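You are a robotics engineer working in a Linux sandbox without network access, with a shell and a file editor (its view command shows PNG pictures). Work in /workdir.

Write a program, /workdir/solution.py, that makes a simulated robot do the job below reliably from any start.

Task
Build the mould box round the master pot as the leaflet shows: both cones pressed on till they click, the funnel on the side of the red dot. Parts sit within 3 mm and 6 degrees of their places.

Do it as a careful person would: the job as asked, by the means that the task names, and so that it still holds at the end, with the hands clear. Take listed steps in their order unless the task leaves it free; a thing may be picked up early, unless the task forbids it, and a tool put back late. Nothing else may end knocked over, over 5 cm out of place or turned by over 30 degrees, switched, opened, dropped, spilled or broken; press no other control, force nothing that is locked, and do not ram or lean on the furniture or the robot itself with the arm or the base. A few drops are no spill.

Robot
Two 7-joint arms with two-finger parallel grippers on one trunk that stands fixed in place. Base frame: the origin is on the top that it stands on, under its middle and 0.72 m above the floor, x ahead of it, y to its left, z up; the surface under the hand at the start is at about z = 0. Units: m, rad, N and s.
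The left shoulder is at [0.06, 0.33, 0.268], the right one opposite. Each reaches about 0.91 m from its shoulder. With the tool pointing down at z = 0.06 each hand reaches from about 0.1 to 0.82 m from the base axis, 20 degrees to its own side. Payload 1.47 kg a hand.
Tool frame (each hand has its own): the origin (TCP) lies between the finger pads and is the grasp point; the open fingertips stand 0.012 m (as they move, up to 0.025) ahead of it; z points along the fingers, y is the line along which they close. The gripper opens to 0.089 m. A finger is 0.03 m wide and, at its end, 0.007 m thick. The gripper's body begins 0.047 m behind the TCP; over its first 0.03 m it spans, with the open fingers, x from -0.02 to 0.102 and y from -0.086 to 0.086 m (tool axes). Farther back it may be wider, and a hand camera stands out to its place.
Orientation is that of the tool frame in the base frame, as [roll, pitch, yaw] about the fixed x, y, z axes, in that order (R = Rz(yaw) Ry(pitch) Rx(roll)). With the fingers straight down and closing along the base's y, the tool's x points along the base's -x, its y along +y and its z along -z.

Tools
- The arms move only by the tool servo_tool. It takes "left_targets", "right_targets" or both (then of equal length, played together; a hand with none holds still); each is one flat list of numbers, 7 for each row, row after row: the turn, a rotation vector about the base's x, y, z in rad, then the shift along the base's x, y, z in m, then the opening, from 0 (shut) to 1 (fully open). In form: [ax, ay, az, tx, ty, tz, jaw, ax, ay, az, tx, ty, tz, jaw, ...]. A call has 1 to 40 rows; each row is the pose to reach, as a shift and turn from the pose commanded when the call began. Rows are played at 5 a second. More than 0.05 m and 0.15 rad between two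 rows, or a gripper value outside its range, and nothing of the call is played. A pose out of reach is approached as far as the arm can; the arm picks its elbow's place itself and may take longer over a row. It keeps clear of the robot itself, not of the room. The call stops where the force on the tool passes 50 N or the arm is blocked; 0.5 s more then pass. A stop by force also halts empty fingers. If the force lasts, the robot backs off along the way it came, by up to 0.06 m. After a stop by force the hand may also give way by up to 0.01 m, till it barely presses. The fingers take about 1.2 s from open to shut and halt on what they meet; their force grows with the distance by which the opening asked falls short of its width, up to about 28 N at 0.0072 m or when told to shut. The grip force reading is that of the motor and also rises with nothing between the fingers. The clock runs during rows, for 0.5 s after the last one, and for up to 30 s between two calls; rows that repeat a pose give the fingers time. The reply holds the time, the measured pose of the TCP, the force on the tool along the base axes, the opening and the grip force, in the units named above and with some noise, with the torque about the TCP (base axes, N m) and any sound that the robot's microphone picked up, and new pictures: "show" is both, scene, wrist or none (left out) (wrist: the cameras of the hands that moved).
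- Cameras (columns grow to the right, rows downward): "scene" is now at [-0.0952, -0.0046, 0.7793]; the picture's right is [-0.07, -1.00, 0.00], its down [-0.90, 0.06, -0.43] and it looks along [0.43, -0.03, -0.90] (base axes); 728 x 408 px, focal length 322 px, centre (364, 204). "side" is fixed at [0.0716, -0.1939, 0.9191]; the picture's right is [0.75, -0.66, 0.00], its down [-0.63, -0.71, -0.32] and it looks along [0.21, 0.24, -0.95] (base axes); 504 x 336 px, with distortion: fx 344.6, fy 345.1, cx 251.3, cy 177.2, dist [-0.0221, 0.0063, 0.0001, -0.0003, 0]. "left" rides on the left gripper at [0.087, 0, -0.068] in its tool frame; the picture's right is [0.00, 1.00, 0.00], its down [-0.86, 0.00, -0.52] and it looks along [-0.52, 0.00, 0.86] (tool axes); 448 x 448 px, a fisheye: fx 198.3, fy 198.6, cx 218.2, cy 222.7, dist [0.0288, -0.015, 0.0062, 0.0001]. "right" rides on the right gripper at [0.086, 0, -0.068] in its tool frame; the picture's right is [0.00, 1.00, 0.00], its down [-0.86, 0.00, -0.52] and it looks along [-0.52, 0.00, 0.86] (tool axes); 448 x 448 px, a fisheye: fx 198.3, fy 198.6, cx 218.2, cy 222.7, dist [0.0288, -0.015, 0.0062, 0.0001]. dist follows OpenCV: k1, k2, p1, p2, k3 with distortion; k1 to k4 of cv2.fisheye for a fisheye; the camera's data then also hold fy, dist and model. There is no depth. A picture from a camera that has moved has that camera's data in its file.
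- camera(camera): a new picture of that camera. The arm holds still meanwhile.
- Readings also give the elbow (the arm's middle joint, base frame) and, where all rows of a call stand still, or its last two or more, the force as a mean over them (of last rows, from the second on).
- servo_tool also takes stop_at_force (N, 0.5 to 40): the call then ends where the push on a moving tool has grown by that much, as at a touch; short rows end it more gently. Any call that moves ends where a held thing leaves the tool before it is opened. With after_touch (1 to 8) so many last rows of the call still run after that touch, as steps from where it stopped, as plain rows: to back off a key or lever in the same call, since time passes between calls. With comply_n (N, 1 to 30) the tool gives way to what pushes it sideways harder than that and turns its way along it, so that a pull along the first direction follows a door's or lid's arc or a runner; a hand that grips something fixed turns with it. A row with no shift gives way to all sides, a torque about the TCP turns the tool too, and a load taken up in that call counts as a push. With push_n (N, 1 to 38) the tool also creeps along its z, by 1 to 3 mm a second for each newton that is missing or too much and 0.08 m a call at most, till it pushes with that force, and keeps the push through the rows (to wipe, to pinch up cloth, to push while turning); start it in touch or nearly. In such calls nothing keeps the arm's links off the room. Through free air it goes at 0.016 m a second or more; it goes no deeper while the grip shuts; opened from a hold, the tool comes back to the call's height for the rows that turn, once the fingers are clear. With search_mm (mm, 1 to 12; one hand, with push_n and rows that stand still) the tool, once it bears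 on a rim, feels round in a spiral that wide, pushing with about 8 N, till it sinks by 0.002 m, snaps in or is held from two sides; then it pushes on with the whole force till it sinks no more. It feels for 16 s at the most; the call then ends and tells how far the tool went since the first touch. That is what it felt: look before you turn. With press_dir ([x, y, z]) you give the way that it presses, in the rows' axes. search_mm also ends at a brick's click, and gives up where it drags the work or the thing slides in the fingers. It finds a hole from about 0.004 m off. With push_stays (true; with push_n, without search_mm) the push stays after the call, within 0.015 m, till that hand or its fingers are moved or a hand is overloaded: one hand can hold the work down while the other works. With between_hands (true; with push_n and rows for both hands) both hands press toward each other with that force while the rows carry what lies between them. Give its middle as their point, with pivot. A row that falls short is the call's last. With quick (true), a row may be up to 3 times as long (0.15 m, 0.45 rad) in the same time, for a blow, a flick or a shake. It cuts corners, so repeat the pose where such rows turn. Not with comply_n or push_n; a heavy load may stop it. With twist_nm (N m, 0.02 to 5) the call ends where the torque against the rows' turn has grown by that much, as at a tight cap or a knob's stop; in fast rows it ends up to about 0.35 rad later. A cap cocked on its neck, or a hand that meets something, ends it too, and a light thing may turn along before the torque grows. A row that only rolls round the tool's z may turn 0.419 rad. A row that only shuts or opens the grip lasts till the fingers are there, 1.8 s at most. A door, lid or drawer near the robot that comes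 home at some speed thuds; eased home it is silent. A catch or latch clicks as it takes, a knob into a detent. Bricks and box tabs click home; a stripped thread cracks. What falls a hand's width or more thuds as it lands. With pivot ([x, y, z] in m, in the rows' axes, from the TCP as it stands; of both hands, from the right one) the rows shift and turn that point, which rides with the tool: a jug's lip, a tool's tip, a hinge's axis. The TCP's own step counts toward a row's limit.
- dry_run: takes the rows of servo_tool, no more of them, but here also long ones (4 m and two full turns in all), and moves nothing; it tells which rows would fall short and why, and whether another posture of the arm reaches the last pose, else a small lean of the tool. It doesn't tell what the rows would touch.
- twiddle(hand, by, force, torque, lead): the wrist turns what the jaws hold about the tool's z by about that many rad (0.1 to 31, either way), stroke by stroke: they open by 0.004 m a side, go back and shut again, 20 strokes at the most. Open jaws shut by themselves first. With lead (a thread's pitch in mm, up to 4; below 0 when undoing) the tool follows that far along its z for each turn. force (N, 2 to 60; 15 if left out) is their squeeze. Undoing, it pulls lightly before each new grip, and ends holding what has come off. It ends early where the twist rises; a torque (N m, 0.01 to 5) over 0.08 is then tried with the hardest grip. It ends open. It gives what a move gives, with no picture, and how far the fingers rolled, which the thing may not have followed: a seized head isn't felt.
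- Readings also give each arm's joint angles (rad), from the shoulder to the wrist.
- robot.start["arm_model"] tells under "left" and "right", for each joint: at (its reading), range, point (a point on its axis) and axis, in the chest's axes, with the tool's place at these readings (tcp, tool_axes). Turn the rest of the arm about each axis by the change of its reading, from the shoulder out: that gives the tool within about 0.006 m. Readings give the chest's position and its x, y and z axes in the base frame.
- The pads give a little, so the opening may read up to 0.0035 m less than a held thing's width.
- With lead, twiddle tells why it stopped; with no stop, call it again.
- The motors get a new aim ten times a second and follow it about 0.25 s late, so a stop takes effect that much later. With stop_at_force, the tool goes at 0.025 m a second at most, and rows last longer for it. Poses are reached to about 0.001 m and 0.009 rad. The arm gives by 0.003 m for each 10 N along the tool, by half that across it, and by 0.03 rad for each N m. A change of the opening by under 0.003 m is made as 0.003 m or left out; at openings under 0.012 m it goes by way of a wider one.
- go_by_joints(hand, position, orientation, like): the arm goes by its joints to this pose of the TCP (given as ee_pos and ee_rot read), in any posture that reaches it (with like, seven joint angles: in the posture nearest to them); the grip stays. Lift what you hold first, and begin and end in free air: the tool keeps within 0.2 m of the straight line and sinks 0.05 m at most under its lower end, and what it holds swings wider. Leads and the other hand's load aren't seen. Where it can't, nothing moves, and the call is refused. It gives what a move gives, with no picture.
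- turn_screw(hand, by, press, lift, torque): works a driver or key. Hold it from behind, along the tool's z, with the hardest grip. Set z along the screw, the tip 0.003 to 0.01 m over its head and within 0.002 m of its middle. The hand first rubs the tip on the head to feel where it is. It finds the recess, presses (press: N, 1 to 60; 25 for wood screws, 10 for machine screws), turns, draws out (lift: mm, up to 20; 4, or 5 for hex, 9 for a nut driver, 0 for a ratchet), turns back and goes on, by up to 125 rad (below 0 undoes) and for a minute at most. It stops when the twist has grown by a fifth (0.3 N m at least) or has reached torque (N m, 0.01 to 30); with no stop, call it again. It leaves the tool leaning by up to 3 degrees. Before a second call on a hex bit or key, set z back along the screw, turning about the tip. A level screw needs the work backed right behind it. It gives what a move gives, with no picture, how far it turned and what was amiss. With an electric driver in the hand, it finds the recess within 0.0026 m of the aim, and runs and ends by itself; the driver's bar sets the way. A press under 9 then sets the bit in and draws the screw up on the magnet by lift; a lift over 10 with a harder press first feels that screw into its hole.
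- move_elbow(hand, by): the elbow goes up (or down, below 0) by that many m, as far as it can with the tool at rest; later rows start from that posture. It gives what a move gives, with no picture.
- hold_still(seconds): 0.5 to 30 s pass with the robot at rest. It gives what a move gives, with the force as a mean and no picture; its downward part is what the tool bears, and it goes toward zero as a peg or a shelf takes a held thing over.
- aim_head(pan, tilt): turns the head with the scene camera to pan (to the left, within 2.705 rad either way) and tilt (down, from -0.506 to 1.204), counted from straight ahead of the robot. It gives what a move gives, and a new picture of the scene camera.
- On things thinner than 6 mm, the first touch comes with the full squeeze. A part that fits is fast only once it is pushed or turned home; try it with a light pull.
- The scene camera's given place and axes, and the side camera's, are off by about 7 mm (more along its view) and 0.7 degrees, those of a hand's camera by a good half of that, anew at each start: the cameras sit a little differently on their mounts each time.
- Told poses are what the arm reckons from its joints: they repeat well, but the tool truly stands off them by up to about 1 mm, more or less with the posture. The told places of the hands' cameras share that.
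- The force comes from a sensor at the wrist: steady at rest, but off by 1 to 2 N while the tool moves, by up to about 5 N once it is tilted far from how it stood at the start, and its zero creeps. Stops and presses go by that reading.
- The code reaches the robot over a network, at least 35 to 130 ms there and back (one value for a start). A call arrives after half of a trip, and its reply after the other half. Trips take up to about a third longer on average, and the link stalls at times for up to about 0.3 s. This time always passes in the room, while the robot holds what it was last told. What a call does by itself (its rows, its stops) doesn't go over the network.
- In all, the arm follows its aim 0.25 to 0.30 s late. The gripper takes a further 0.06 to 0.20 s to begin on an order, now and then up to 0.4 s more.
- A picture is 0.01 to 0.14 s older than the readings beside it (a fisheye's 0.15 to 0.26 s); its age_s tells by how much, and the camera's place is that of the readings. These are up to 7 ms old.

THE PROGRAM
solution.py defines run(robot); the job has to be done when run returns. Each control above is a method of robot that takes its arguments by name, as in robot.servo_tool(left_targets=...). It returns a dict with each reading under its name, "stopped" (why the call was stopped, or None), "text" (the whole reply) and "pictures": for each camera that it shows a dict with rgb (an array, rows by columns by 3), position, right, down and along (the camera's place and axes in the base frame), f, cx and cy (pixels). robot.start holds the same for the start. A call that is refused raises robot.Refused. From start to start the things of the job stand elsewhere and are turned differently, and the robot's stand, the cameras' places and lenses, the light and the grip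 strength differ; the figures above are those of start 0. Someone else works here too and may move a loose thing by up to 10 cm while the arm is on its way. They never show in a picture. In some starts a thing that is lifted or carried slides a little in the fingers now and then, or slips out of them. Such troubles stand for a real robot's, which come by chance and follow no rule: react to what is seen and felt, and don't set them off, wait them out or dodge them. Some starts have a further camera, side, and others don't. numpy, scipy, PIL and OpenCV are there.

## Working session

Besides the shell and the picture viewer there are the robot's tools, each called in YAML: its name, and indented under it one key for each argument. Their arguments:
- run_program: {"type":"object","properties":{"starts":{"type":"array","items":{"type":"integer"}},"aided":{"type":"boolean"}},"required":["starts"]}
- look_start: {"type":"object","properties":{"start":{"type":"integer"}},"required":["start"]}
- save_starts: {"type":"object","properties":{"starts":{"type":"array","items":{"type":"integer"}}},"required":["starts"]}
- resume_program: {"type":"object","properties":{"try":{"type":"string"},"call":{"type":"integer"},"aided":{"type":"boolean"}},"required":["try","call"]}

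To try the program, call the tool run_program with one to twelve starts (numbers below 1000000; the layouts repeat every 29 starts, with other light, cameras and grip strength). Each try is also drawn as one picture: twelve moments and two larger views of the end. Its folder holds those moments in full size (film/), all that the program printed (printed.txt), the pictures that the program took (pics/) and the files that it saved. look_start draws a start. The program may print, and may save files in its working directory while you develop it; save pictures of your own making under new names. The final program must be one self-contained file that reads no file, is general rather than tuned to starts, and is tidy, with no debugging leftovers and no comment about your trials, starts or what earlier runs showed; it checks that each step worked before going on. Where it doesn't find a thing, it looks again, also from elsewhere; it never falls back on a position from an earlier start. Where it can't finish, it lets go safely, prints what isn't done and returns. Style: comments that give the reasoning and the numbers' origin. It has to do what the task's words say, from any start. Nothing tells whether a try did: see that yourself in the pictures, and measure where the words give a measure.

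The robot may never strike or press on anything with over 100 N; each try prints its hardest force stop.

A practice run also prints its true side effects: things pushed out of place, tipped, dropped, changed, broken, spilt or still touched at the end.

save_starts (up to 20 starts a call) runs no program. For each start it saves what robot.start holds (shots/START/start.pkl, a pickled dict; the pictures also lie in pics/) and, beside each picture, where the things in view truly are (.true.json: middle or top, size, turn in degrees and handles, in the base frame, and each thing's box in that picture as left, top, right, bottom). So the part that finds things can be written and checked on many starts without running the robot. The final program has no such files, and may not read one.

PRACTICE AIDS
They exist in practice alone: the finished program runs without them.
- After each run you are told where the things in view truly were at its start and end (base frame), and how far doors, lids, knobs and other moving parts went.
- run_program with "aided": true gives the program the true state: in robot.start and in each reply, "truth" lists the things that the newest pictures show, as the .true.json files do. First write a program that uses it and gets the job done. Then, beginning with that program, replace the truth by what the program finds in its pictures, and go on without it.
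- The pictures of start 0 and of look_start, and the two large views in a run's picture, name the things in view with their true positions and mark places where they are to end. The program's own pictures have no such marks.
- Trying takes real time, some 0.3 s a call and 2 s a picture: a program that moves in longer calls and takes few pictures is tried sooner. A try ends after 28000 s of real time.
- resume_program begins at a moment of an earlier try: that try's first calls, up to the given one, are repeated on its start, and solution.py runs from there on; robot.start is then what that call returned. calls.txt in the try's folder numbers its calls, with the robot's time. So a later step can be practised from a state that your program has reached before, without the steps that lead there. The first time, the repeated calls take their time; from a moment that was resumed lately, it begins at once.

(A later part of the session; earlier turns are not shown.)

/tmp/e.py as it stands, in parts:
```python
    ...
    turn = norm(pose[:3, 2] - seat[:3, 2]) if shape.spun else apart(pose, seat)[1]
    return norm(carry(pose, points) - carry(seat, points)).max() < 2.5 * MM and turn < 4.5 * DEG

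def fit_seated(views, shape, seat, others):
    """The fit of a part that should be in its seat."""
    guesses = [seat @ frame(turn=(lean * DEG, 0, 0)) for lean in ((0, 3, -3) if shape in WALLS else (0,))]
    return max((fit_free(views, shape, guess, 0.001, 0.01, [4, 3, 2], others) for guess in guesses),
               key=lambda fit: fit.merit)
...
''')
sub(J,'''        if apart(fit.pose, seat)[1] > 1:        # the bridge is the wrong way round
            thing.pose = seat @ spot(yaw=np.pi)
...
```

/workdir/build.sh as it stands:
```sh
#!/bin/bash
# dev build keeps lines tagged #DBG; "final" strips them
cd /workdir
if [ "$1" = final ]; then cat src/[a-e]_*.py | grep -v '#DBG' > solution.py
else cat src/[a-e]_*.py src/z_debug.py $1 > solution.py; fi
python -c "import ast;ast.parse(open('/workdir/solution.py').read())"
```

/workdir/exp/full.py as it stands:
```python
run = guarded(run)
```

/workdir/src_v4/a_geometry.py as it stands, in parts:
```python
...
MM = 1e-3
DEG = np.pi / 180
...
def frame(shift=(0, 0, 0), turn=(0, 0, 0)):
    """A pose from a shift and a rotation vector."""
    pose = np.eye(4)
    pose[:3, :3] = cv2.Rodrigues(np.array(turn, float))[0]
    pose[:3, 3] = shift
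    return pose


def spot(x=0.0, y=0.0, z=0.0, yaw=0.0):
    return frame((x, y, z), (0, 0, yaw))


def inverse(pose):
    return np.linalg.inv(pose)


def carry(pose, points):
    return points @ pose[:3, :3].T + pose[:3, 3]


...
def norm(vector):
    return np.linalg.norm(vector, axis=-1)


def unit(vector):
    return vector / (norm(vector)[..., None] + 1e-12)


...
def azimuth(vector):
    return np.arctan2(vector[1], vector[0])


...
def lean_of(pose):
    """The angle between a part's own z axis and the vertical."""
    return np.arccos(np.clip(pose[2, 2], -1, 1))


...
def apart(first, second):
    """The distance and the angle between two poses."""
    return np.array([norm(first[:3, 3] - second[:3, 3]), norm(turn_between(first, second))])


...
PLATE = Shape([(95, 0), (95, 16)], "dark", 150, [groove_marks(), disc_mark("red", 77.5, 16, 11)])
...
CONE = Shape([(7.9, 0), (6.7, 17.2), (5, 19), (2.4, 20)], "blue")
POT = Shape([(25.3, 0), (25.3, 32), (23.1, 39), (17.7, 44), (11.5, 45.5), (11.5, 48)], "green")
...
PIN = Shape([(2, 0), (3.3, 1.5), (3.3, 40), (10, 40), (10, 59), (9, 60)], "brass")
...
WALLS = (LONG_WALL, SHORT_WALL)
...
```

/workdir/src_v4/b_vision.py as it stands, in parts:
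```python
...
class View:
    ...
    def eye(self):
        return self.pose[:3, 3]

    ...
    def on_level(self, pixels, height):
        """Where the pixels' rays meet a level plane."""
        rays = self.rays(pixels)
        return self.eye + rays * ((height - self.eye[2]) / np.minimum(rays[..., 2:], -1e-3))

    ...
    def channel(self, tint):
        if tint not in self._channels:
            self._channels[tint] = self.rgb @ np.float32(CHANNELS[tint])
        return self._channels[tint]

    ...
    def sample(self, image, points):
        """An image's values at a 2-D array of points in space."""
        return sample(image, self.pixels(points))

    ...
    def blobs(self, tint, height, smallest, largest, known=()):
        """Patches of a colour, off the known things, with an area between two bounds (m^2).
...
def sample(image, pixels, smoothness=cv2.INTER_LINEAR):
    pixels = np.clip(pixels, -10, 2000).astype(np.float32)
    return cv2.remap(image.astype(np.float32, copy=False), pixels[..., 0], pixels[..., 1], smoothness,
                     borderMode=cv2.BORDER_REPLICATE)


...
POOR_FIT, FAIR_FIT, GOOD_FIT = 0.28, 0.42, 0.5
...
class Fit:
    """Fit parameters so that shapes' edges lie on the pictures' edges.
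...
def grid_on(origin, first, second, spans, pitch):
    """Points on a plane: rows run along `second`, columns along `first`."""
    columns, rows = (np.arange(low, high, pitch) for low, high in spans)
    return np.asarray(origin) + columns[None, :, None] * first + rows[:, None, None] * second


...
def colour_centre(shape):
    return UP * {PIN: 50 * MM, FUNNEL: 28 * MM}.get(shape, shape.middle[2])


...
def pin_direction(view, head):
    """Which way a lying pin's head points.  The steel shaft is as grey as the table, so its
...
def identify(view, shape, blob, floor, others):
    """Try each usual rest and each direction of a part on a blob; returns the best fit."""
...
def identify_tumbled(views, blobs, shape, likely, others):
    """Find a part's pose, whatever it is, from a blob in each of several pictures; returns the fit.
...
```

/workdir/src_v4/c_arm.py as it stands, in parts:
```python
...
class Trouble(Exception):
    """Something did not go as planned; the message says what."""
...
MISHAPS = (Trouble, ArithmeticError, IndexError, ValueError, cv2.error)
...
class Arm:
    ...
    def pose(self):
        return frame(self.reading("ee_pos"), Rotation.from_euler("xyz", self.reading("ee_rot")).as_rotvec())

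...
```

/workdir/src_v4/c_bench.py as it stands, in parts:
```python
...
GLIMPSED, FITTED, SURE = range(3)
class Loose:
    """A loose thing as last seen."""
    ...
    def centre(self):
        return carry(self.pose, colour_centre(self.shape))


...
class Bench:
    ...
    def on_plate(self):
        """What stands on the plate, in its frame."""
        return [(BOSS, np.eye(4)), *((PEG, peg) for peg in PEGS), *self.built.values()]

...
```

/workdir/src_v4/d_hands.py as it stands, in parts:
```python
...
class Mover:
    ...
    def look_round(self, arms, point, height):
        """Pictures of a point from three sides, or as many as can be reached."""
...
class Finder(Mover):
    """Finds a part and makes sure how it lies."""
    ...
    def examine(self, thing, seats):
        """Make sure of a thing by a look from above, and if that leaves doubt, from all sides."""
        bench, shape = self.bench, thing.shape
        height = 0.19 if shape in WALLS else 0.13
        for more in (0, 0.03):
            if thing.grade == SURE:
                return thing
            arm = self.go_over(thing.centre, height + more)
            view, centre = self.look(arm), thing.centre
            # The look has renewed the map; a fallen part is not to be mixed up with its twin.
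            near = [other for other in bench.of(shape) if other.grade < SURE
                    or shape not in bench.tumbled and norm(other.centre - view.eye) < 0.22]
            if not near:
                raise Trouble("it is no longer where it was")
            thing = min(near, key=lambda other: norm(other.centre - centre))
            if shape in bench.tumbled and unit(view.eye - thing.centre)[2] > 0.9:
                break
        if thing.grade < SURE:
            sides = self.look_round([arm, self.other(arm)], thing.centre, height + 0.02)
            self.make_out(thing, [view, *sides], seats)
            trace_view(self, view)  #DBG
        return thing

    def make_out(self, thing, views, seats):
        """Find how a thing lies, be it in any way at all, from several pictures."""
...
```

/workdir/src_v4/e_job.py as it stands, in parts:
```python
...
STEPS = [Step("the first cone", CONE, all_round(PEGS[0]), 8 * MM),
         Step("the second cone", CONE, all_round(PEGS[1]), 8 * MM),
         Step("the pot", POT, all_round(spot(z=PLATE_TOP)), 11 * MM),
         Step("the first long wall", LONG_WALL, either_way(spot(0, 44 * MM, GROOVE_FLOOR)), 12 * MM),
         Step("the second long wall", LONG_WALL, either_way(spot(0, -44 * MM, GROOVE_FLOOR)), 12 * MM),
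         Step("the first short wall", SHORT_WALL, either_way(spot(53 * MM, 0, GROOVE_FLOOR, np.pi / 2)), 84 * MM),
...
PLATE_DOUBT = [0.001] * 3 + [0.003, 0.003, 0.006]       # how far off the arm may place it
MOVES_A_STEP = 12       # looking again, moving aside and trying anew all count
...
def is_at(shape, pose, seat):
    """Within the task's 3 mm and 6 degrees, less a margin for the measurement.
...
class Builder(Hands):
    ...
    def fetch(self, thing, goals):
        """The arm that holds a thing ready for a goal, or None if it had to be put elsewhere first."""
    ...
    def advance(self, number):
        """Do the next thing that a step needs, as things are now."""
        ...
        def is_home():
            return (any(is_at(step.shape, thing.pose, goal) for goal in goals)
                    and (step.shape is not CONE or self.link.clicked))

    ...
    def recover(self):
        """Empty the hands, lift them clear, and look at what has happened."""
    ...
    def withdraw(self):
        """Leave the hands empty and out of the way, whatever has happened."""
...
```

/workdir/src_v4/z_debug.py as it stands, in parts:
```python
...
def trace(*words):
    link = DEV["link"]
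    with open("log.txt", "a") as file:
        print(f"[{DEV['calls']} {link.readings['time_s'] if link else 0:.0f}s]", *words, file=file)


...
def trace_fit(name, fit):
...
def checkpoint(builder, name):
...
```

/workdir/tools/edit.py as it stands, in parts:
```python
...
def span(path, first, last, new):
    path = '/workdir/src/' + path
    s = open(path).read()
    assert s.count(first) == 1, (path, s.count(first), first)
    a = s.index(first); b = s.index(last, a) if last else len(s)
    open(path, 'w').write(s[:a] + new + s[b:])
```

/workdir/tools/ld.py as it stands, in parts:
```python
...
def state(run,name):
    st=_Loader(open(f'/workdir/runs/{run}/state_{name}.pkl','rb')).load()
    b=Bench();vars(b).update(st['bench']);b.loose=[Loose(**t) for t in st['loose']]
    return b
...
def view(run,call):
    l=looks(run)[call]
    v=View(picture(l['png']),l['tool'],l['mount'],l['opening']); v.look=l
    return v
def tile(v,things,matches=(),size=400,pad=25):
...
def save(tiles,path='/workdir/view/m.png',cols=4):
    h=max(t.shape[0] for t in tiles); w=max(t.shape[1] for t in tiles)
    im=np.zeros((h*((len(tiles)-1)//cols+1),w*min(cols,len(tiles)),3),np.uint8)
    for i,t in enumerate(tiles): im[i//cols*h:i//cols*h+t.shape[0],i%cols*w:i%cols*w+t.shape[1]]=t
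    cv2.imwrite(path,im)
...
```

```bash
cd /workdir && python3 - <<'EOF'
s=open('/tmp/e.py').read()
s=s[:s.index("sub(J,'''        if apart(fit.pose, seat)[1] > 1:")]
s=s.replace("< 2.5 * MM and turn < 4.5 * DEG","< 3 * MM and turn < 5 * DEG")
s+='''
span(J,"        if fit.merit < FAIR_FIT:\\n            raise Trouble(\\"it is not seen","        thing.grade = SURE\\n        return thing",
"""        trace("   foot", np.round((carry(inverse(seat) @ fit.pose, thing.shape.box[0] * (1, 0, 0)) - thing.shape.box[0] * (1, 0, 0)).ravel() * 1000, 1), len(views))  #DBG
        if fit.merit < FAIR_FIT or not is_at(thing.shape, fit.pose, seat):
            raise Trouble("it is not seen in its place")
""")
sub(J,"Within the task's 3 mm and 6 degrees, less a margin for the measurement.","Within the task's 3 mm and 5 of its 6 degrees.  A part that has missed its seat is much farther off.")
sub(J,"""        arm = None if is_home() else self.fetch(thing, goals)
        if arm:
""","""        if not is_home() and any(later > number and shape is not step.shape for later, (shape, _) in bench.built.items()):
            raise Trouble("it is out of place under later parts")
        arm = None if is_home() else self.fetch(thing, goals)
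        if arm:
""")
span(J,"    def complete(self, number):","    def withdraw(self):",\'\'\'    @property
    def missing(self):
        return [number for number in range(len(STEPS)) if number not in self.bench.built]

    def complete(self, number):
        """Work at a step till its part is seen in its seat, or an earlier one is found out of its own."""
        step, problem = STEPS[number], "its part did not stay in its seat"
        trace("=====", step.name)  #DBG
        self.failed, self.mirages = [], []
        for _ in range(MOVES_A_STEP):
            try:
                if any(arm.load for arm in self.arms):
                    self.recover()
                self.advance(number)
            except MISHAPS as trouble:
                problem = trouble
                trace("TROUBLE", trouble if isinstance(trouble, Trouble) else __import__("traceback").format_exc())  #DBG
                with contextlib.suppress(*MISHAPS):
                    self.recover()
                    if isinstance(trouble, Misfit):     # the fault may lie with what it should go into
                        self.review()
            if self.missing[:1] != [number]:
                checkpoint(self, f"built{number + 1}")  #DBG
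                return
        raise Trouble(f"{step.name}: {problem}")

    def review(self):
        """See the box from three sides; any part that has left its seat counts as loose again."""
        bench = self.bench
        views = self.look_round(self.arms, bench.plate[:3, 3], 0.23)
        things = [(PLATE, np.eye(4)), *bench.built.values()]
        plate = Fit(views, lambda x: [(part, bench.plate @ frame(x[:3], x[3:]) @ seat) for part, seat in things],
                    PLATE_DOUBT, [4, 3, 2]).pose
        for number, (shape, seat) in list(bench.built.items()):
            if views and shape not in (CONE, POT):      # these get boxed in, and are hardly seen
                others = [(other, plate @ place) for other, place in things if place is not seat]
                fit = fit_seated(views, shape, plate @ seat, others)
                trace_fit("final", fit)  #DBG
                if fit.merit < POOR_FIT or not is_at(shape, fit.pose, plate @ seat):
                    trace("TROUBLE review:", STEPS[number].name)  #DBG
                    del bench.built[number]
                    bench.loose.append(Loose(shape, fit.pose))
                    bench.tumbled.add(shape)

    def build(self):
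        """Do the first step that is missing, till none is; it may take going back a few times."""
        for _ in range(len(STEPS) + 6):
            if self.missing:
                self.complete(self.missing[0])
                if not self.missing:
                    self.review()

\'\'\')
sub(J,"""            bench.built[number] = step.shape, step.seats[0]
""","""            bench.built[number] = step.shape, step.seats[0]
            bench.tumbled.discard(step.shape)
""")
sub(J,"""        for number in range(len(STEPS)):
            builder.complete(number)
        builder.review()
""","""        builder.build()
""")
sub(J,"[step.name for number, step in enumerate(STEPS) if number not in builder.bench.built]","[STEPS[number].name for number in builder.missing]")

span(V,"def pin_direction(view, head):","def identify(view",\'\'\'def pin_axis(views, head, axes):
    """Along which of some axes a pin points to its head.  The steel shaft is as grey as the table,
    so its edges are faint, but it shows as a streak that is lighter or darker than both its sides."""
    def streak(view, axis):
        across = unit(np.cross(axis, view.eye - head))
        strip = grid_on(head, across, -axis, ((-0.007, 0.007), (0.014, 0.046)), 0.7 * MM)
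        strip = view.sample(view.channel("light"), strip)
        sides = np.array([strip[:, 5:-5] - strip[:, :-10], strip[:, 5:-5] - strip[:, 10:]])
        return max(np.sqrt(np.maximum((sign * sides).min(0), 0)).mean(0).max() for sign in (1, -1))

    return max(axes, key=lambda axis: sum(streak(view, axis) for view in views))


\'\'\')
sub(V,"""        directions, doubt = [pin_direction(view, view.on_level(pixel, floor + PIN.depth))], 0.01
""","""        axis = pin_axis([view], view.on_level(pixel, floor + PIN.depth), map(level, np.arange(0, 360, 1.5) * DEG))
        directions, doubt = [azimuth(axis)], 0.01
""")
sub(V,"""    best = max(fits + [fit(pose, 0.001""","""    if shape is PIN:        # its head is as long as it is thick: only the shaft tells how it lies
        head = carry(max(fits, key=lambda found: found.merit).pose, colour_centre(PIN))
        scatter = np.random.default_rng(0).normal(size=(1500, 3))
        axis = pin_axis(views, head, unit(scatter))
        axis = pin_axis(views, head, unit(axis + 0.06 * scatter[:200]))
        fits = [fit(upended(head, axis) @ frame(-colour_centre(PIN)), 0.002, 0.005, [4, 3, 2], 1)]
    best = max(fits + [fit(pose, 0.001""")
sub(V,"""    if shape.spun:      # give it the spin that `resting` would
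        best.pose = spot(*best.pose[:3, 3], azimuth(best.pose[:3, 2])) @ frame(turn=(0, lean_of(best.pose), 0))
""","""    if shape.spun:
        best.pose = along_axis(best.pose[:3, 3], best.pose[:3, 2])
""")
sub(V,"upended(head, axis)","along_axis(head, axis)")
sub(V,"def main_axis(blob):",\'\'\'def along_axis(point, axis):
    """The pose of a round part with its z along an axis, and the spin that `resting` would give it."""
    return spot(*point, azimuth(axis)) @ frame(turn=(0, np.arccos(np.clip(axis[2], -1, 1)), 0))


def main_axis(blob):\'\'\')
'''
open('/tmp/e.py','w').write(s)
EOF
python3 /tmp/e.py && ./build.sh exp/full.py && cat > /tmp/a.py <<'EOF'
from tools.ld import *
run='034_start80'
b=state(run,'built8')
T=[]
for cs in ((480,488,492,496),(503,507,511,515),(534,538,542,546),(585,589,593,597),(732,736,740),(747,751,756,760)):
    views=[view(run,c) for c in cs]
    b.loose=[t for t in b.loose if t.shape is not PIN]
    seen={}
    for v in views:
        bl=[x for x in b.blobs(v,PIN)]
        if bl: seen[v]=np.vstack(bl)
    t=time.time()
    f=identify_tumbled(list(seen),list(seen.values()),PIN,[b.plate@STEPS[8].seats[0]],b.things())
    print(cs,len(seen),round(f.merit,2),(carry(f.pose,PIN.middle)*1000).round(1),f.pose[:3,2].round(2),round(time.time()-t,1))
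    T+=[tile(v,[(PIN,f.pose)],f.matches,250) for v in views[:4]]+[np.zeros((250,250,3),np.uint8)]*(4-len(views))
save(T,cols=8)
EOF
python3 /tmp/a.py
```

```text
Traceback (most recent call last):
  File "/tmp/a.py", line 13, in <module>
    f=identify_tumbled(list(seen),list(seen.values()),PIN,[b.plate@STEPS[8].seats[0]],b.things())
  File "/workdir/solution.py", line 857, in identify_tumbled
    fits = [fit(pose, 0.005, 0.1, [8, 5, 3, 2], 1) for pose in rough_poses(views, patches, shape, others)]
            ~~~^^^^^^^^^^^^^^^^^^^^^^^^^^^^^^^^^^^
  File "/workdir/solution.py", line 850, in fit
    found = fit_free(views, shape, guess, shift, turn, reaches, others)
  File "/workdir/solution.py", line 632, in fit_free
    fit = fit_from(guess, reaches)
  File "/workdir/solution.py", line 629, in fit_from
    return Fit(views, lambda x: [(shape, shifted(turned(start, axes @ x[3:], middle), axes @ x[:3]))],
  File "/workdir/solution.py", line 583, in __init__
    self.matches = self._match(views, others, reach)
                   ~~~~~~~~~~~^^^^^^^^^^^^^^^^^^^^^^
  File "/workdir/solution.py", line 600, in _match
    match = seen_edges(view, *thing, [*others, *things[:i], *things[i + 1:]], reach)
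  File "/workdir/solution.py", line 544, in seen_edges
    for kind, (tint, points, tangents, outward) in enumerate(shape.edges(eye)):
                                                             ~~~~~~~~~~~^^^^^
  File "/workdir/solution.py", line 219, in edges
    return [(self.tint, *np.array(rim).transpose(1, 0, 2)), *marks]
                         ~~~~~~~~~~~~~~~~~~~~~~~^^^^^^^^^
ValueError: axes don't match array
```

View /workdir/view/m.png

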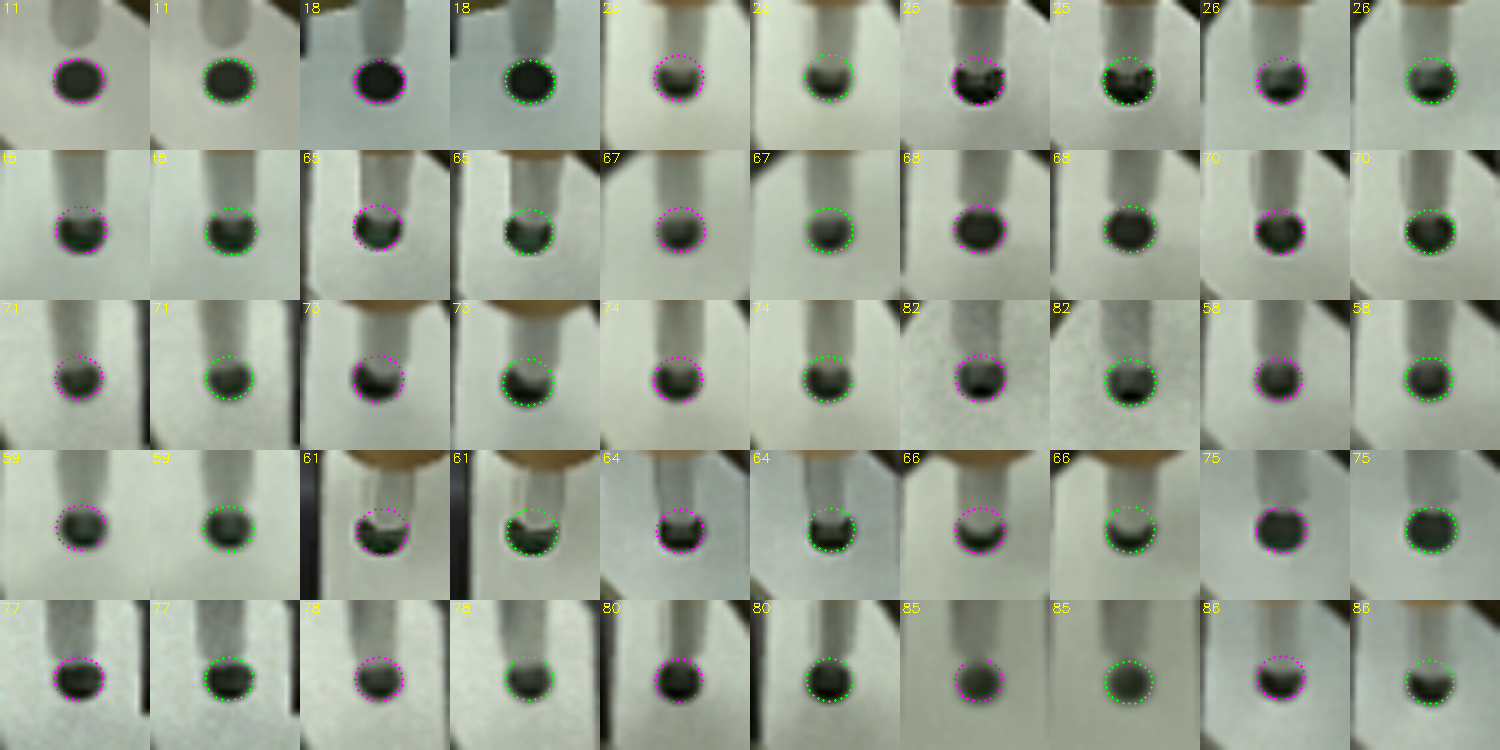

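```bash
cd /workdir && cat > /tmp/a.py <<'EOF'
from tools.ld import *
run='034_start80'
T=[]
S.trace=lambda *a:None
def tf(name,f):
    global F; F=f
S.trace_fit=tf
for cs in ((480,488,492,496),(503,507,511,515),(534,538,542,546),(585,589,593,597),(728,732,736,740),(751,756,760,764)):
    b=state(run,'built8')
    views=[view(run,c) for c in cs]
    thing=Loose(PIN,b.plate@STEPS[8].seats[0])
    b.loose=[t for t in b.loose if t.shape is not PIN]+[thing]
    fi=Finder.__new__(Finder); fi.bench=b; fi.mirages=[]
    t=time.time()
    try: fi.make_out(thing,views,[b.plate@STEPS[8].seats[0]])
    except Trouble as e: print(cs,e); continue
    f=F
    print(cs,len({id(m[0]) for m in f.matches}),round(f.merit,2),(carry(f.pose,PIN.middle)*1000).round(1),f.pose[:3,2].round(2),round(time.time()-t,1))
    T+=[tile(v,[(PIN,f.pose)],f.matches,200) for v in views[:4]]
save(T,cols=8)
EOF
python3 /tmp/a.py
```

```text
(480, 488, 492, 496) it could not be made out
(503, 507, 511, 515) 3 0.73 [349.7   7.3  98.8] [-0.48 -0.74  0.47] 3.5
(534, 538, 542, 546) 3 0.64 [349.3   7.4  97.8] [-0.46 -0.74  0.48] 3.5
(585, 589, 593, 597) 3 0.69 [349.8   7.4  98.9] [-0.48 -0.75  0.46] 3.6
(728, 732, 736, 740) 4 0.67 [350.5   8.   99.3] [-0.51 -0.76  0.4 ] 4.6
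(751, 756, 760, 764) 3 0.74 [351.5   8.7 101.8] [-0.55 -0.79  0.27] 3.4
```

View /workdir/view/m.png

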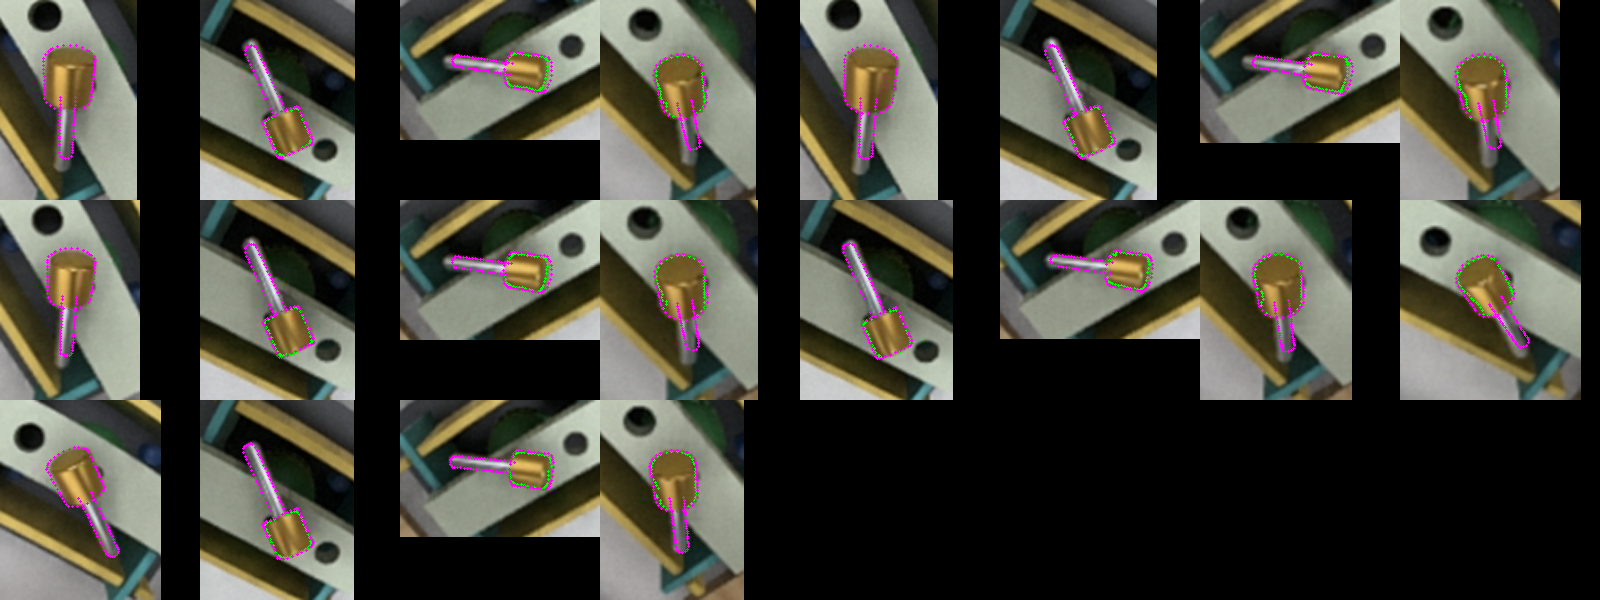

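```bash
cd /workdir && cat > /tmp/e.py <<'EOF'
from tools.edit import *
V='b_vision.py'
span(V,"    if shape is PIN:        # its head is as long","    best = max(fits + [",'''    if shape is PIN:        # its head is as long as it is thick: only the shaft tells how it lies
        axis, scatter = np.zeros(3), np.random.default_rng(0).normal(size=(800, 3))
        for spread_out, doubt in ((1, 3.5 * MM), (0.2, MM), (0.05, MM)):
            head = carry(max(fits, key=lambda found: found.merit).pose, colour_centre(PIN))
            axis = pin_axis(views, head, unit(axis + spread_out * scatter), doubt)
            fits = [fit(along_axis(head, axis) @ frame(-colour_centre(PIN)), 0.002, 0.005, [4, 3, 2], 1)]
''')
sub(V,'def pin_axis(views, head, axes):','def pin_axis(views, head, axes, doubt=3.5 * MM):')
sub(V,"((-0.007, 0.007), (0.014, 0.046))","((-3.5 * MM - doubt, 3.5 * MM + doubt), (0.014, 0.046))")
EOF
python3 /tmp/e.py && ./build.sh exp/full.py && python3 /tmp/a.py
```

```text
(480, 488, 492, 496) it could not be made out
(503, 507, 511, 515) 3 0.69 [352.    8.9 103.4] [-0.58 -0.79  0.17] 3.6
(534, 538, 542, 546) 3 0.68 [352.    8.9 102.6] [-0.58 -0.79  0.19] 3.5
(585, 589, 593, 597) 3 0.67 [352.1   8.7 103.3] [-0.59 -0.79  0.16] 3.5
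(728, 732, 736, 740) 4 0.7 [352.    8.6 102.4] [-0.57 -0.79  0.22] 4.6
(751, 756, 760, 764) 3 0.7 [352.2   8.8 103. ] [-0.58 -0.79  0.19] 3.5
```

View /workdir/view/m.png

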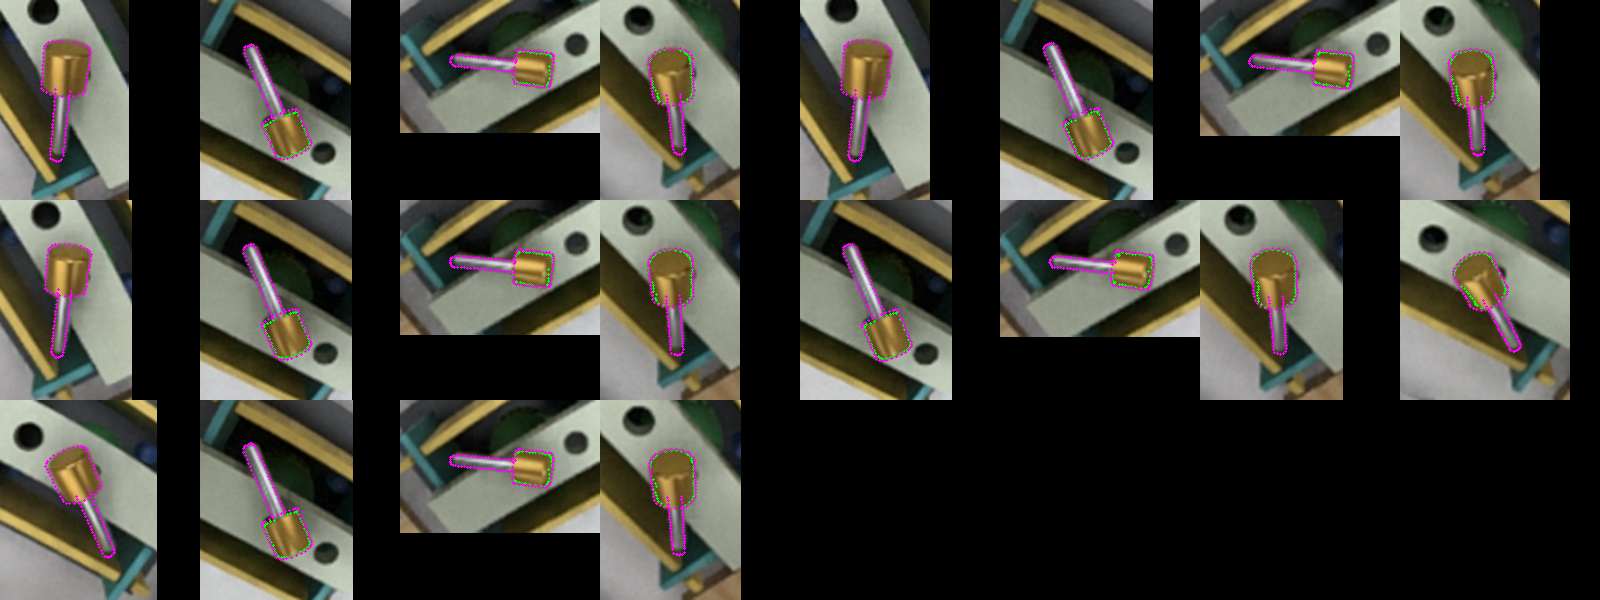

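```bash
cd /workdir && cat > /tmp/e.py <<'EOF'
from tools.edit import *
sub('d_hands.py','''        height = 0.19 if shape in WALLS else 0.13
        for more''','''        height = 0.19 if shape in WALLS else 0.13
        if shape in bench.tumbled and norm((thing.centre - bench.plate[:3, 3])[:2]) < 0.13:     # it may lie on the box
            height += max(0, *(seat[2, 3] + part.high[2] - thing.centre[2] for part, seat in bench.on_plate()))
        for more''')
EOF
python3 /tmp/e.py && ./build.sh exp/full.py && python3 -c "import solution"
```

```text
(no output)
```

run_program:
  starts: [60,80,62,72,79,63,69,76,81,83]
  aided: true

```text
start 60: the program ran to its end; ended at 781 s after 587 calls; force stops 0; side effects: none; picture: runs/035_start60/film.png
truly, at the start (base frame, m): master pot middle [0.425, -0.204, 0.024], turned -12.0 degrees; long wall middle [0.207, 0.265, 0.046], turned -90.0 degrees; short wall middle [0.317, 0.265, 0.046], turned -90.0 degrees; long wall middle [0.262, 0.265, 0.046], turned -90.0 degrees; short wall middle [0.372, 0.265, 0.046], turned -90.0 degrees; pouring bridge middle [0.142, -0.195, 0.012], turned -127.0 degrees; weight pin middle [0.396, -0.11, 0.01], turned 91.0 degrees; small funnel middle [0.183, 0.017, 0.021], turned -52.0 degrees; register cone middle [0.217, -0.074, 0.007], turned -37.0 degrees; register cone middle [0.147, 0.123, 0.007], turned -149.0 degrees; mould box leaflet middle [0.574, 0.092, 0.128], turned -87.0 degrees
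truly, at the end (base frame, m): master pot middle [0.286, 0.05, 0.04], turned 32.0 degrees; long wall middle [0.243, 0.05, 0.046], turned -90.0 degrees; short wall middle [0.287, -0.003, 0.046], turned -180.0 degrees; long wall middle [0.331, 0.05, 0.046], turned -90.0 degrees; short wall middle [0.287, 0.103, 0.046], turned 0.0 degrees; pouring bridge middle [0.287, 0.05, 0.084], turned -90.0 degrees; weight pin middle [0.287, 0.05, 0.094], turned -50.0 degrees; small funnel middle [0.287, 0.013, 0.104], turned -14.0 degrees; register cone middle [0.314, 0.014, 0.026], turned -49.0 degrees; register cone middle [0.26, 0.086, 0.026], turned -46.0 degrees; spiral plate middle [0.246, -0.848, 0.013], turned -100.0 degrees
The mould box is built.
finished, real 1186s

start 80: the program ran to its end; ended at 608 s after 464 calls; force stops 0; side effects: none; picture: runs/035_start80/film.png
truly, at the start (base frame, m): master pot middle [0.264, -0.125, 0.024], turned -95.0 degrees; long wall middle [0.257, 0.215, 0.046], turned -90.0 degrees; short wall middle [0.367, 0.215, 0.046], turned -90.0 degrees; long wall middle [0.312, 0.215, 0.046], turned -90.0 degrees; short wall middle [0.422, 0.215, 0.046], turned -90.0 degrees; pouring bridge middle [0.081, -0.156, 0.012], turned 133.0 degrees; weight pin middle [0.473, -0.153, 0.01], turned -95.0 degrees; small funnel middle [0.158, 0.059, 0.021], turned -62.0 degrees; register cone middle [0.425, -0.34, 0.007], turned -165.0 degrees; register cone middle [0.377, -0.165, 0.007], turned -156.0 degrees; mould box leaflet middle [0.597, 0.106, 0.128], turned -94.0 degrees; sliding pin middle [0.327, -0.515, 0.016], turned -83.0 degrees; votive mould middle [0.417, -0.54, 0.025], turned 90.0 degrees; sliding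 pin middle [0.267, -0.515, 0.016], turned -91.0 degrees
truly, at the end (base frame, m): master pot middle [0.336, 0.0, 0.04], turned -86.0 degrees; long wall middle [0.293, 0.0, 0.046], turned -90.0 degrees; short wall middle [0.337, -0.053, 0.046], turned -180.0 degrees; long wall middle [0.381, 0.0, 0.046], turned -90.0 degrees; short wall middle [0.337, 0.053, 0.046], turned -180.0 degrees; pouring bridge middle [0.337, -0.001, 0.084], turned -90.0 degrees; weight pin middle [0.337, -0.001, 0.094], turned -22.0 degrees; small funnel middle [0.337, -0.037, 0.104], turned -46.0 degrees; register cone middle [0.31, 0.036, 0.026], turned 129.0 degrees; register cone middle [0.364, -0.036, 0.026], turned 145.0 degrees
The mould box is built.
finished, real 946s

start 62: the program ran to its end; ended at 702 s after 522 calls; force stops 0; side effects: none; picture: runs/035_start62/film.png
truly, at the start (base frame, m): master pot middle [0.45, -0.01, 0.024], turned 166.0 degrees; long wall middle [0.257, 0.265, 0.046], turned -90.0 degrees; short wall middle [0.367, 0.265, 0.046], turned -90.0 degrees; long wall middle [0.312, 0.265, 0.046], turned -90.0 degrees; short wall middle [0.422, 0.265, 0.046], turned -90.0 degrees; pouring bridge middle [0.357, -0.143, 0.012], turned 16.0 degrees; weight pin middle [0.115, -0.237, 0.01], turned -119.0 degrees; small funnel middle [0.087, -0.061, 0.021], turned 163.0 degrees; register cone middle [0.453, -0.134, 0.007], turned -30.0 degrees; register cone middle [0.493, -0.194, 0.007], turned 11.0 degrees; mould box leaflet middle [0.604, 0.153, 0.128], turned -91.0 degrees
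truly, at the end (base frame, m): master pot middle [0.337, 0.05, 0.04], turned 173.0 degrees; long wall middle [0.293, 0.05, 0.046], turned -90.0 degrees; short wall middle [0.337, -0.003, 0.046], turned -180.0 degrees; long wall middle [0.381, 0.05, 0.046], turned -90.0 degrees; short wall middle [0.337, 0.103, 0.046], turned 0.0 degrees; pouring bridge middle [0.337, 0.05, 0.084], turned -90.0 degrees; weight pin middle [0.338, 0.05, 0.094], turned -46.0 degrees; small funnel middle [0.338, 0.014, 0.104], turned 118.0 degrees; register cone middle [0.364, 0.014, 0.026], turned 143.0 degrees; register cone middle [0.31, 0.086, 0.026], turned 153.0 degrees
The mould box is built.
finished, real 1085s

start 72: the program ran to its end; ended at 875 s after 655 calls; force stops 0; side effects: none; picture: runs/035_start72/film.png
truly, at the start (base frame, m): master pot middle [0.125, 0.012, 0.024], turned 33.0 degrees; long wall middle [0.257, 0.115, 0.046], turned -90.0 degrees; short wall middle [0.367, 0.115, 0.046], turned -90.0 degrees; long wall middle [0.312, 0.115, 0.046], turned -90.0 degrees; short wall middle [0.422, 0.115, 0.046], turned -90.0 degrees; pouring bridge middle [0.06, -0.196, 0.012], turned -149.0 degrees; weight pin middle [0.291, -0.277, 0.01], turned -19.0 degrees; small funnel middle [0.441, -0.119, 0.021], turned 154.0 degrees; register cone middle [0.342, -0.286, 0.007], turned 132.0 degrees; register cone middle [0.336, -0.401, 0.007], turned 58.0 degrees; mould box leaflet middle [0.613, -0.122, 0.128], turned -92.0 degrees
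truly, at the end (base frame, m): master pot middle [0.337, -0.1, 0.04], turned -4.0 degrees; long wall middle [0.293, -0.099, 0.046], turned -90.0 degrees; short wall middle [0.337, -0.153, 0.046], turned -180.0 degrees; long wall middle [0.381, -0.099, 0.046], turned -90.0 degrees; short wall middle [0.337, -0.047, 0.046], turned -180.0 degrees; pouring bridge middle [0.337, -0.099, 0.084], turned -90.0 degrees; weight pin middle [0.337, -0.099, 0.094], turned 5.0 degrees; small funnel middle [0.337, -0.134, 0.104], turned -145.0 degrees; register cone middle [0.364, -0.136, 0.026], turned -63.0 degrees; register cone middle [0.31, -0.064, 0.026], turned -47.0 degrees
Not in place: the first short wall.
finished, real 1296s

start 79: the program ran to its end; ended at 1181 s after 881 calls; force stops 0; side effects: none; picture: runs/035_start79/film.png
truly, at the start (base frame, m): master pot middle [0.428, 0.037, 0.024], turned -35.0 degrees; long wall middle [0.207, 0.215, 0.046], turned -90.0 degrees; short wall middle [0.317, 0.215, 0.046], turned -90.0 degrees; long wall middle [0.262, 0.215, 0.046], turned -90.0 degrees; short wall middle [0.372, 0.215, 0.046], turned -90.0 degrees; pouring bridge middle [0.168, -0.322, 0.012], turned -90.0 degrees; weight pin middle [0.115, 0.032, 0.01], turned -46.0 degrees; small funnel middle [0.177, -0.167, 0.021], turned 4.0 degrees; register cone middle [0.153, 0.18, 0.007], turned 146.0 degrees; register cone middle [0.446, -0.047, 0.007], turned 152.0 degrees; mould box leaflet middle [0.58, 0.01, 0.128], turned -90.0 degrees
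truly, at the end (base frame, m): master pot middle [0.287, 0.001, 0.04], turned -18.0 degrees; long wall middle [0.243, 0.0, 0.046], turned -90.0 degrees; short wall middle [0.287, -0.053, 0.046], turned -180.0 degrees; long wall middle [0.331, 0.0, 0.046], turned -90.0 degrees; short wall middle [0.287, 0.053, 0.046], turned -180.0 degrees; pouring bridge middle [0.288, 0.0, 0.084], turned -90.0 degrees; weight pin middle [0.288, 0.0, 0.094], turned -36.0 degrees; small funnel middle [0.288, -0.037, 0.104], turned 33.0 degrees; register cone middle [0.26, 0.036, 0.026], turned -56.0 degrees; register cone middle [0.314, -0.036, 0.026], turned -61.0 degrees; spiral plate middle [0.246, -0.898, 0.013], turned -100.0 degrees
Not in place: the second short wall.
finished, real 1726s

start 63: the program ran to its end; ended at 708 s after 543 calls; force stops 0; side effects: none; picture: runs/035_start63/film.png
truly, at the start (base frame, m): master pot middle [0.285, -0.229, 0.024], turned 58.0 degrees; long wall middle [0.257, 0.165, 0.046], turned -90.0 degrees; short wall middle [0.367, 0.165, 0.046], turned -90.0 degrees; long wall middle [0.312, 0.165, 0.046], turned -90.0 degrees; short wall middle [0.422, 0.165, 0.046], turned -90.0 degrees; pouring bridge middle [0.433, -0.207, 0.012], turned -92.0 degrees; weight pin middle [0.396, -0.344, 0.01], turned -2.0 degrees; small funnel middle [0.141, -0.266, 0.021], turned 56.0 degrees; register cone middle [0.323, 0.063, 0.007], turned -20.0 degrees; register cone middle [0.572, -0.225, 0.007], turned 42.0 degrees; mould box leaflet middle [0.622, 0.045, 0.128], turned -88.0 degrees; votive mould middle [0.417, -0.59, 0.025], turned 90.0 degrees; votive stand leaflet middle [0.621, -0.75, 0.128], turned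 -90.0 degrees
truly, at the end (base frame, m): master pot middle [0.337, -0.05, 0.04], turned 72.0 degrees; long wall middle [0.293, -0.05, 0.046], turned -90.0 degrees; short wall middle [0.337, -0.103, 0.046], turned 180.0 degrees; long wall middle [0.381, -0.05, 0.046], turned -90.0 degrees; short wall middle [0.337, 0.003, 0.046], turned -180.0 degrees; pouring bridge middle [0.338, -0.051, 0.084], turned -90.0 degrees; weight pin middle [0.338, -0.051, 0.094], turned -145.0 degrees; small funnel middle [0.337, -0.086, 0.104], turned 94.0 degrees; register cone middle [0.364, -0.086, 0.026], turned 148.0 degrees; register cone middle [0.31, -0.014, 0.026], turned -60.0 degrees
The mould box is built.
finished, real 1194s

start 69: the program ran to its end; ended at 767 s after 570 calls; force stops 0; side effects: none; picture: runs/035_start69/film.png
truly, at the start (base frame, m): master pot middle [0.14, -0.23, 0.024], turned -54.0 degrees; long wall middle [0.257, 0.315, 0.046], turned -90.0 degrees; short wall middle [0.367, 0.315, 0.046], turned -90.0 degrees; long wall middle [0.312, 0.315, 0.046], turned -90.0 degrees; short wall middle [0.422, 0.315, 0.046], turned -90.0 degrees; pouring bridge middle [0.311, -0.243, 0.012], turned -155.0 degrees; weight pin middle [0.45, -0.026, 0.01], turned -105.0 degrees; small funnel middle [0.229, -0.041, 0.021], turned -88.0 degrees; register cone middle [0.466, 0.203, 0.007], turned -43.0 degrees; register cone middle [0.455, 0.041, 0.007], turned -171.0 degrees; mould box leaflet middle [0.607, 0.059, 0.128], turned -89.0 degrees
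truly, at the end (base frame, m): master pot middle [0.338, 0.1, 0.04], turned -11.0 degrees; long wall middle [0.293, 0.1, 0.046], turned -90.0 degrees; short wall middle [0.337, 0.047, 0.046], turned 0.0 degrees; long wall middle [0.381, 0.1, 0.046], turned -90.0 degrees; short wall middle [0.337, 0.153, 0.046], turned 180.0 degrees; pouring bridge middle [0.337, 0.1, 0.084], turned -90.0 degrees; weight pin middle [0.337, 0.101, 0.094], turned -110.0 degrees; small funnel middle [0.337, 0.064, 0.104], turned -72.0 degrees; register cone middle [0.31, 0.136, 0.026], turned -65.0 degrees; register cone middle [0.364, 0.064, 0.026], turned -57.0 degrees
The mould box is built.
finished, real 1277s

start 76: the program ran to its end; ended at 967 s after 712 calls; force stops 0; side effects: none; picture: runs/035_start76/film.png
truly, at the start (base frame, m): master pot middle [0.177, -0.315, 0.024], turned -86.0 degrees; long wall middle [0.157, 0.265, 0.046], turned -90.0 degrees; short wall middle [0.267, 0.265, 0.046], turned -90.0 degrees; long wall middle [0.212, 0.265, 0.046], turned -90.0 degrees; short wall middle [0.322, 0.265, 0.046], turned -90.0 degrees; pouring bridge middle [0.315, -0.211, 0.012], turned -122.0 degrees; weight pin middle [0.344, 0.06, 0.01], turned 57.0 degrees; small funnel middle [0.072, 0.081, 0.021], turned -9.0 degrees; register cone middle [0.094, 0.213, 0.007], turned 165.0 degrees; register cone middle [0.094, 0.013, 0.007], turned -163.0 degrees; mould box leaflet middle [0.532, 0.079, 0.128], turned -88.0 degrees
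truly, at the end (base frame, m): master pot middle [0.237, 0.051, 0.04], turned 34.0 degrees; long wall middle [0.193, 0.05, 0.046], turned -90.0 degrees; short wall middle [0.237, -0.003, 0.046], turned 180.0 degrees; long wall middle [0.281, 0.05, 0.046], turned -90.0 degrees; short wall middle [0.237, 0.103, 0.046], turned -180.0 degrees; pouring bridge middle [0.236, 0.05, 0.084], turned -90.0 degrees; weight pin middle [0.236, 0.05, 0.094], turned 135.0 degrees; small funnel middle [0.236, 0.014, 0.104], turned 5.0 degrees; register cone middle [0.21, 0.086, 0.026], turned -22.0 degrees; register cone middle [0.264, 0.014, 0.026], turned -31.0 degrees; spiral plate middle [0.196, -0.848, 0.013], turned -100.0 degrees; votive lid middle [0.24, 0.87, 0.015], turned -70.0 degrees; votive candle middle [0.24, 0.97, 0.027], turned 90.0 degrees
truly, parts that move: right window handle turns from 0 (shut) to 90 (open) degrees: 0 at the start, 0 to 0 on the way, 0 at the end
The mould box is built.
finished, real 1447s

start 81: the program ran to its end; ended at 1170 s after 854 calls; force stops 0; side effects: none; picture: runs/035_start81/film.png
truly, at the start (base frame, m): master pot middle [0.011, 0.108, 0.024], turned -166.0 degrees; long wall middle [0.157, 0.315, 0.046], turned -90.0 degrees; short wall middle [0.267, 0.315, 0.046], turned -90.0 degrees; long wall middle [0.212, 0.315, 0.046], turned -90.0 degrees; short wall middle [0.322, 0.315, 0.046], turned -90.0 degrees; pouring bridge middle [0.403, -0.134, 0.012], turned 50.0 degrees; weight pin middle [0.234, -0.046, 0.01], turned -55.0 degrees; small funnel middle [0.343, -0.243, 0.021], turned 148.0 degrees; register cone middle [0.332, -0.03, 0.007], turned 59.0 degrees; register cone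 middle [0.083, 0.224, 0.007], turned -74.0 degrees; mould box leaflet middle [0.477, 0.177, 0.128], turned -91.0 degrees
truly, at the end (base frame, m): master pot middle [0.237, 0.101, 0.04], turned -167.0 degrees; long wall middle [0.193, 0.1, 0.046], turned -90.0 degrees; short wall middle [0.237, 0.047, 0.046], turned -180.0 degrees; long wall middle [0.281, 0.1, 0.046], turned -90.0 degrees; short wall middle [0.237, 0.153, 0.046], turned 0.0 degrees; pouring bridge middle [0.237, 0.099, 0.084], turned -90.0 degrees; weight pin middle [0.236, 0.1, 0.094], turned -29.0 degrees; small funnel middle [0.237, 0.063, 0.104], turned 148.0 degrees; register cone middle [0.264, 0.064, 0.026], turned 178.0 degrees; register cone middle [0.21, 0.136, 0.026], turned -22.0 degrees; spiral plate middle [0.196, -0.798, 0.013], turned -100.0 degrees
Not in place: the first short wall.
finished, real 1800s

start 83: the program ran to its end; ended at 706 s after 508 calls; force stops 0; side effects: none; picture: runs/035_start83/film.png
truly, at the start (base frame, m): master pot middle [0.468, 0.1, 0.024], turned 139.0 degrees; long wall middle [0.257, 0.265, 0.046], turned -90.0 degrees; short wall middle [0.367, 0.265, 0.046], turned -90.0 degrees; long wall middle [0.312, 0.265, 0.046], turned -90.0 degrees; short wall middle [0.422, 0.265, 0.046], turned -90.0 degrees; pouring bridge middle [0.434, -0.129, 0.012], turned 73.0 degrees; weight pin middle [0.265, -0.288, 0.01], turned -60.0 degrees; small funnel middle [0.333, -0.187, 0.021], turned 75.0 degrees; register cone middle [0.15, -0.169, 0.007], turned 97.0 degrees; register cone middle [0.463, 0.003, 0.007], turned 168.0 degrees; mould box leaflet middle [0.625, 0.068, 0.128], turned -91.0 degrees; votive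 mould middle [0.417, -0.49, 0.025], turned 90.0 degrees; sliding pin middle [0.327, -0.465, 0.016], turned -83.0 degrees; sliding pin middle [0.267, -0.465, 0.016], turned -91.0 degrees
truly, at the end (base frame, m): master pot middle [0.338, 0.05, 0.04], turned 124.0 degrees; long wall middle [0.293, 0.05, 0.046], turned -90.0 degrees; short wall middle [0.337, -0.003, 0.046], turned -180.0 degrees; long wall middle [0.381, 0.05, 0.046], turned -90.0 degrees; short wall middle [0.337, 0.103, 0.046], turned 0.0 degrees; pouring bridge middle [0.338, 0.05, 0.084], turned -90.0 degrees; weight pin middle [0.338, 0.05, 0.094], turned -35.0 degrees; small funnel middle [0.338, 0.014, 0.104], turned 119.0 degrees; register cone middle [0.31, 0.086, 0.026], turned 143.0 degrees; register cone middle [0.364, 0.014, 0.026], turned -63.0 degrees
The mould box is built.
finished, real 1179s
```

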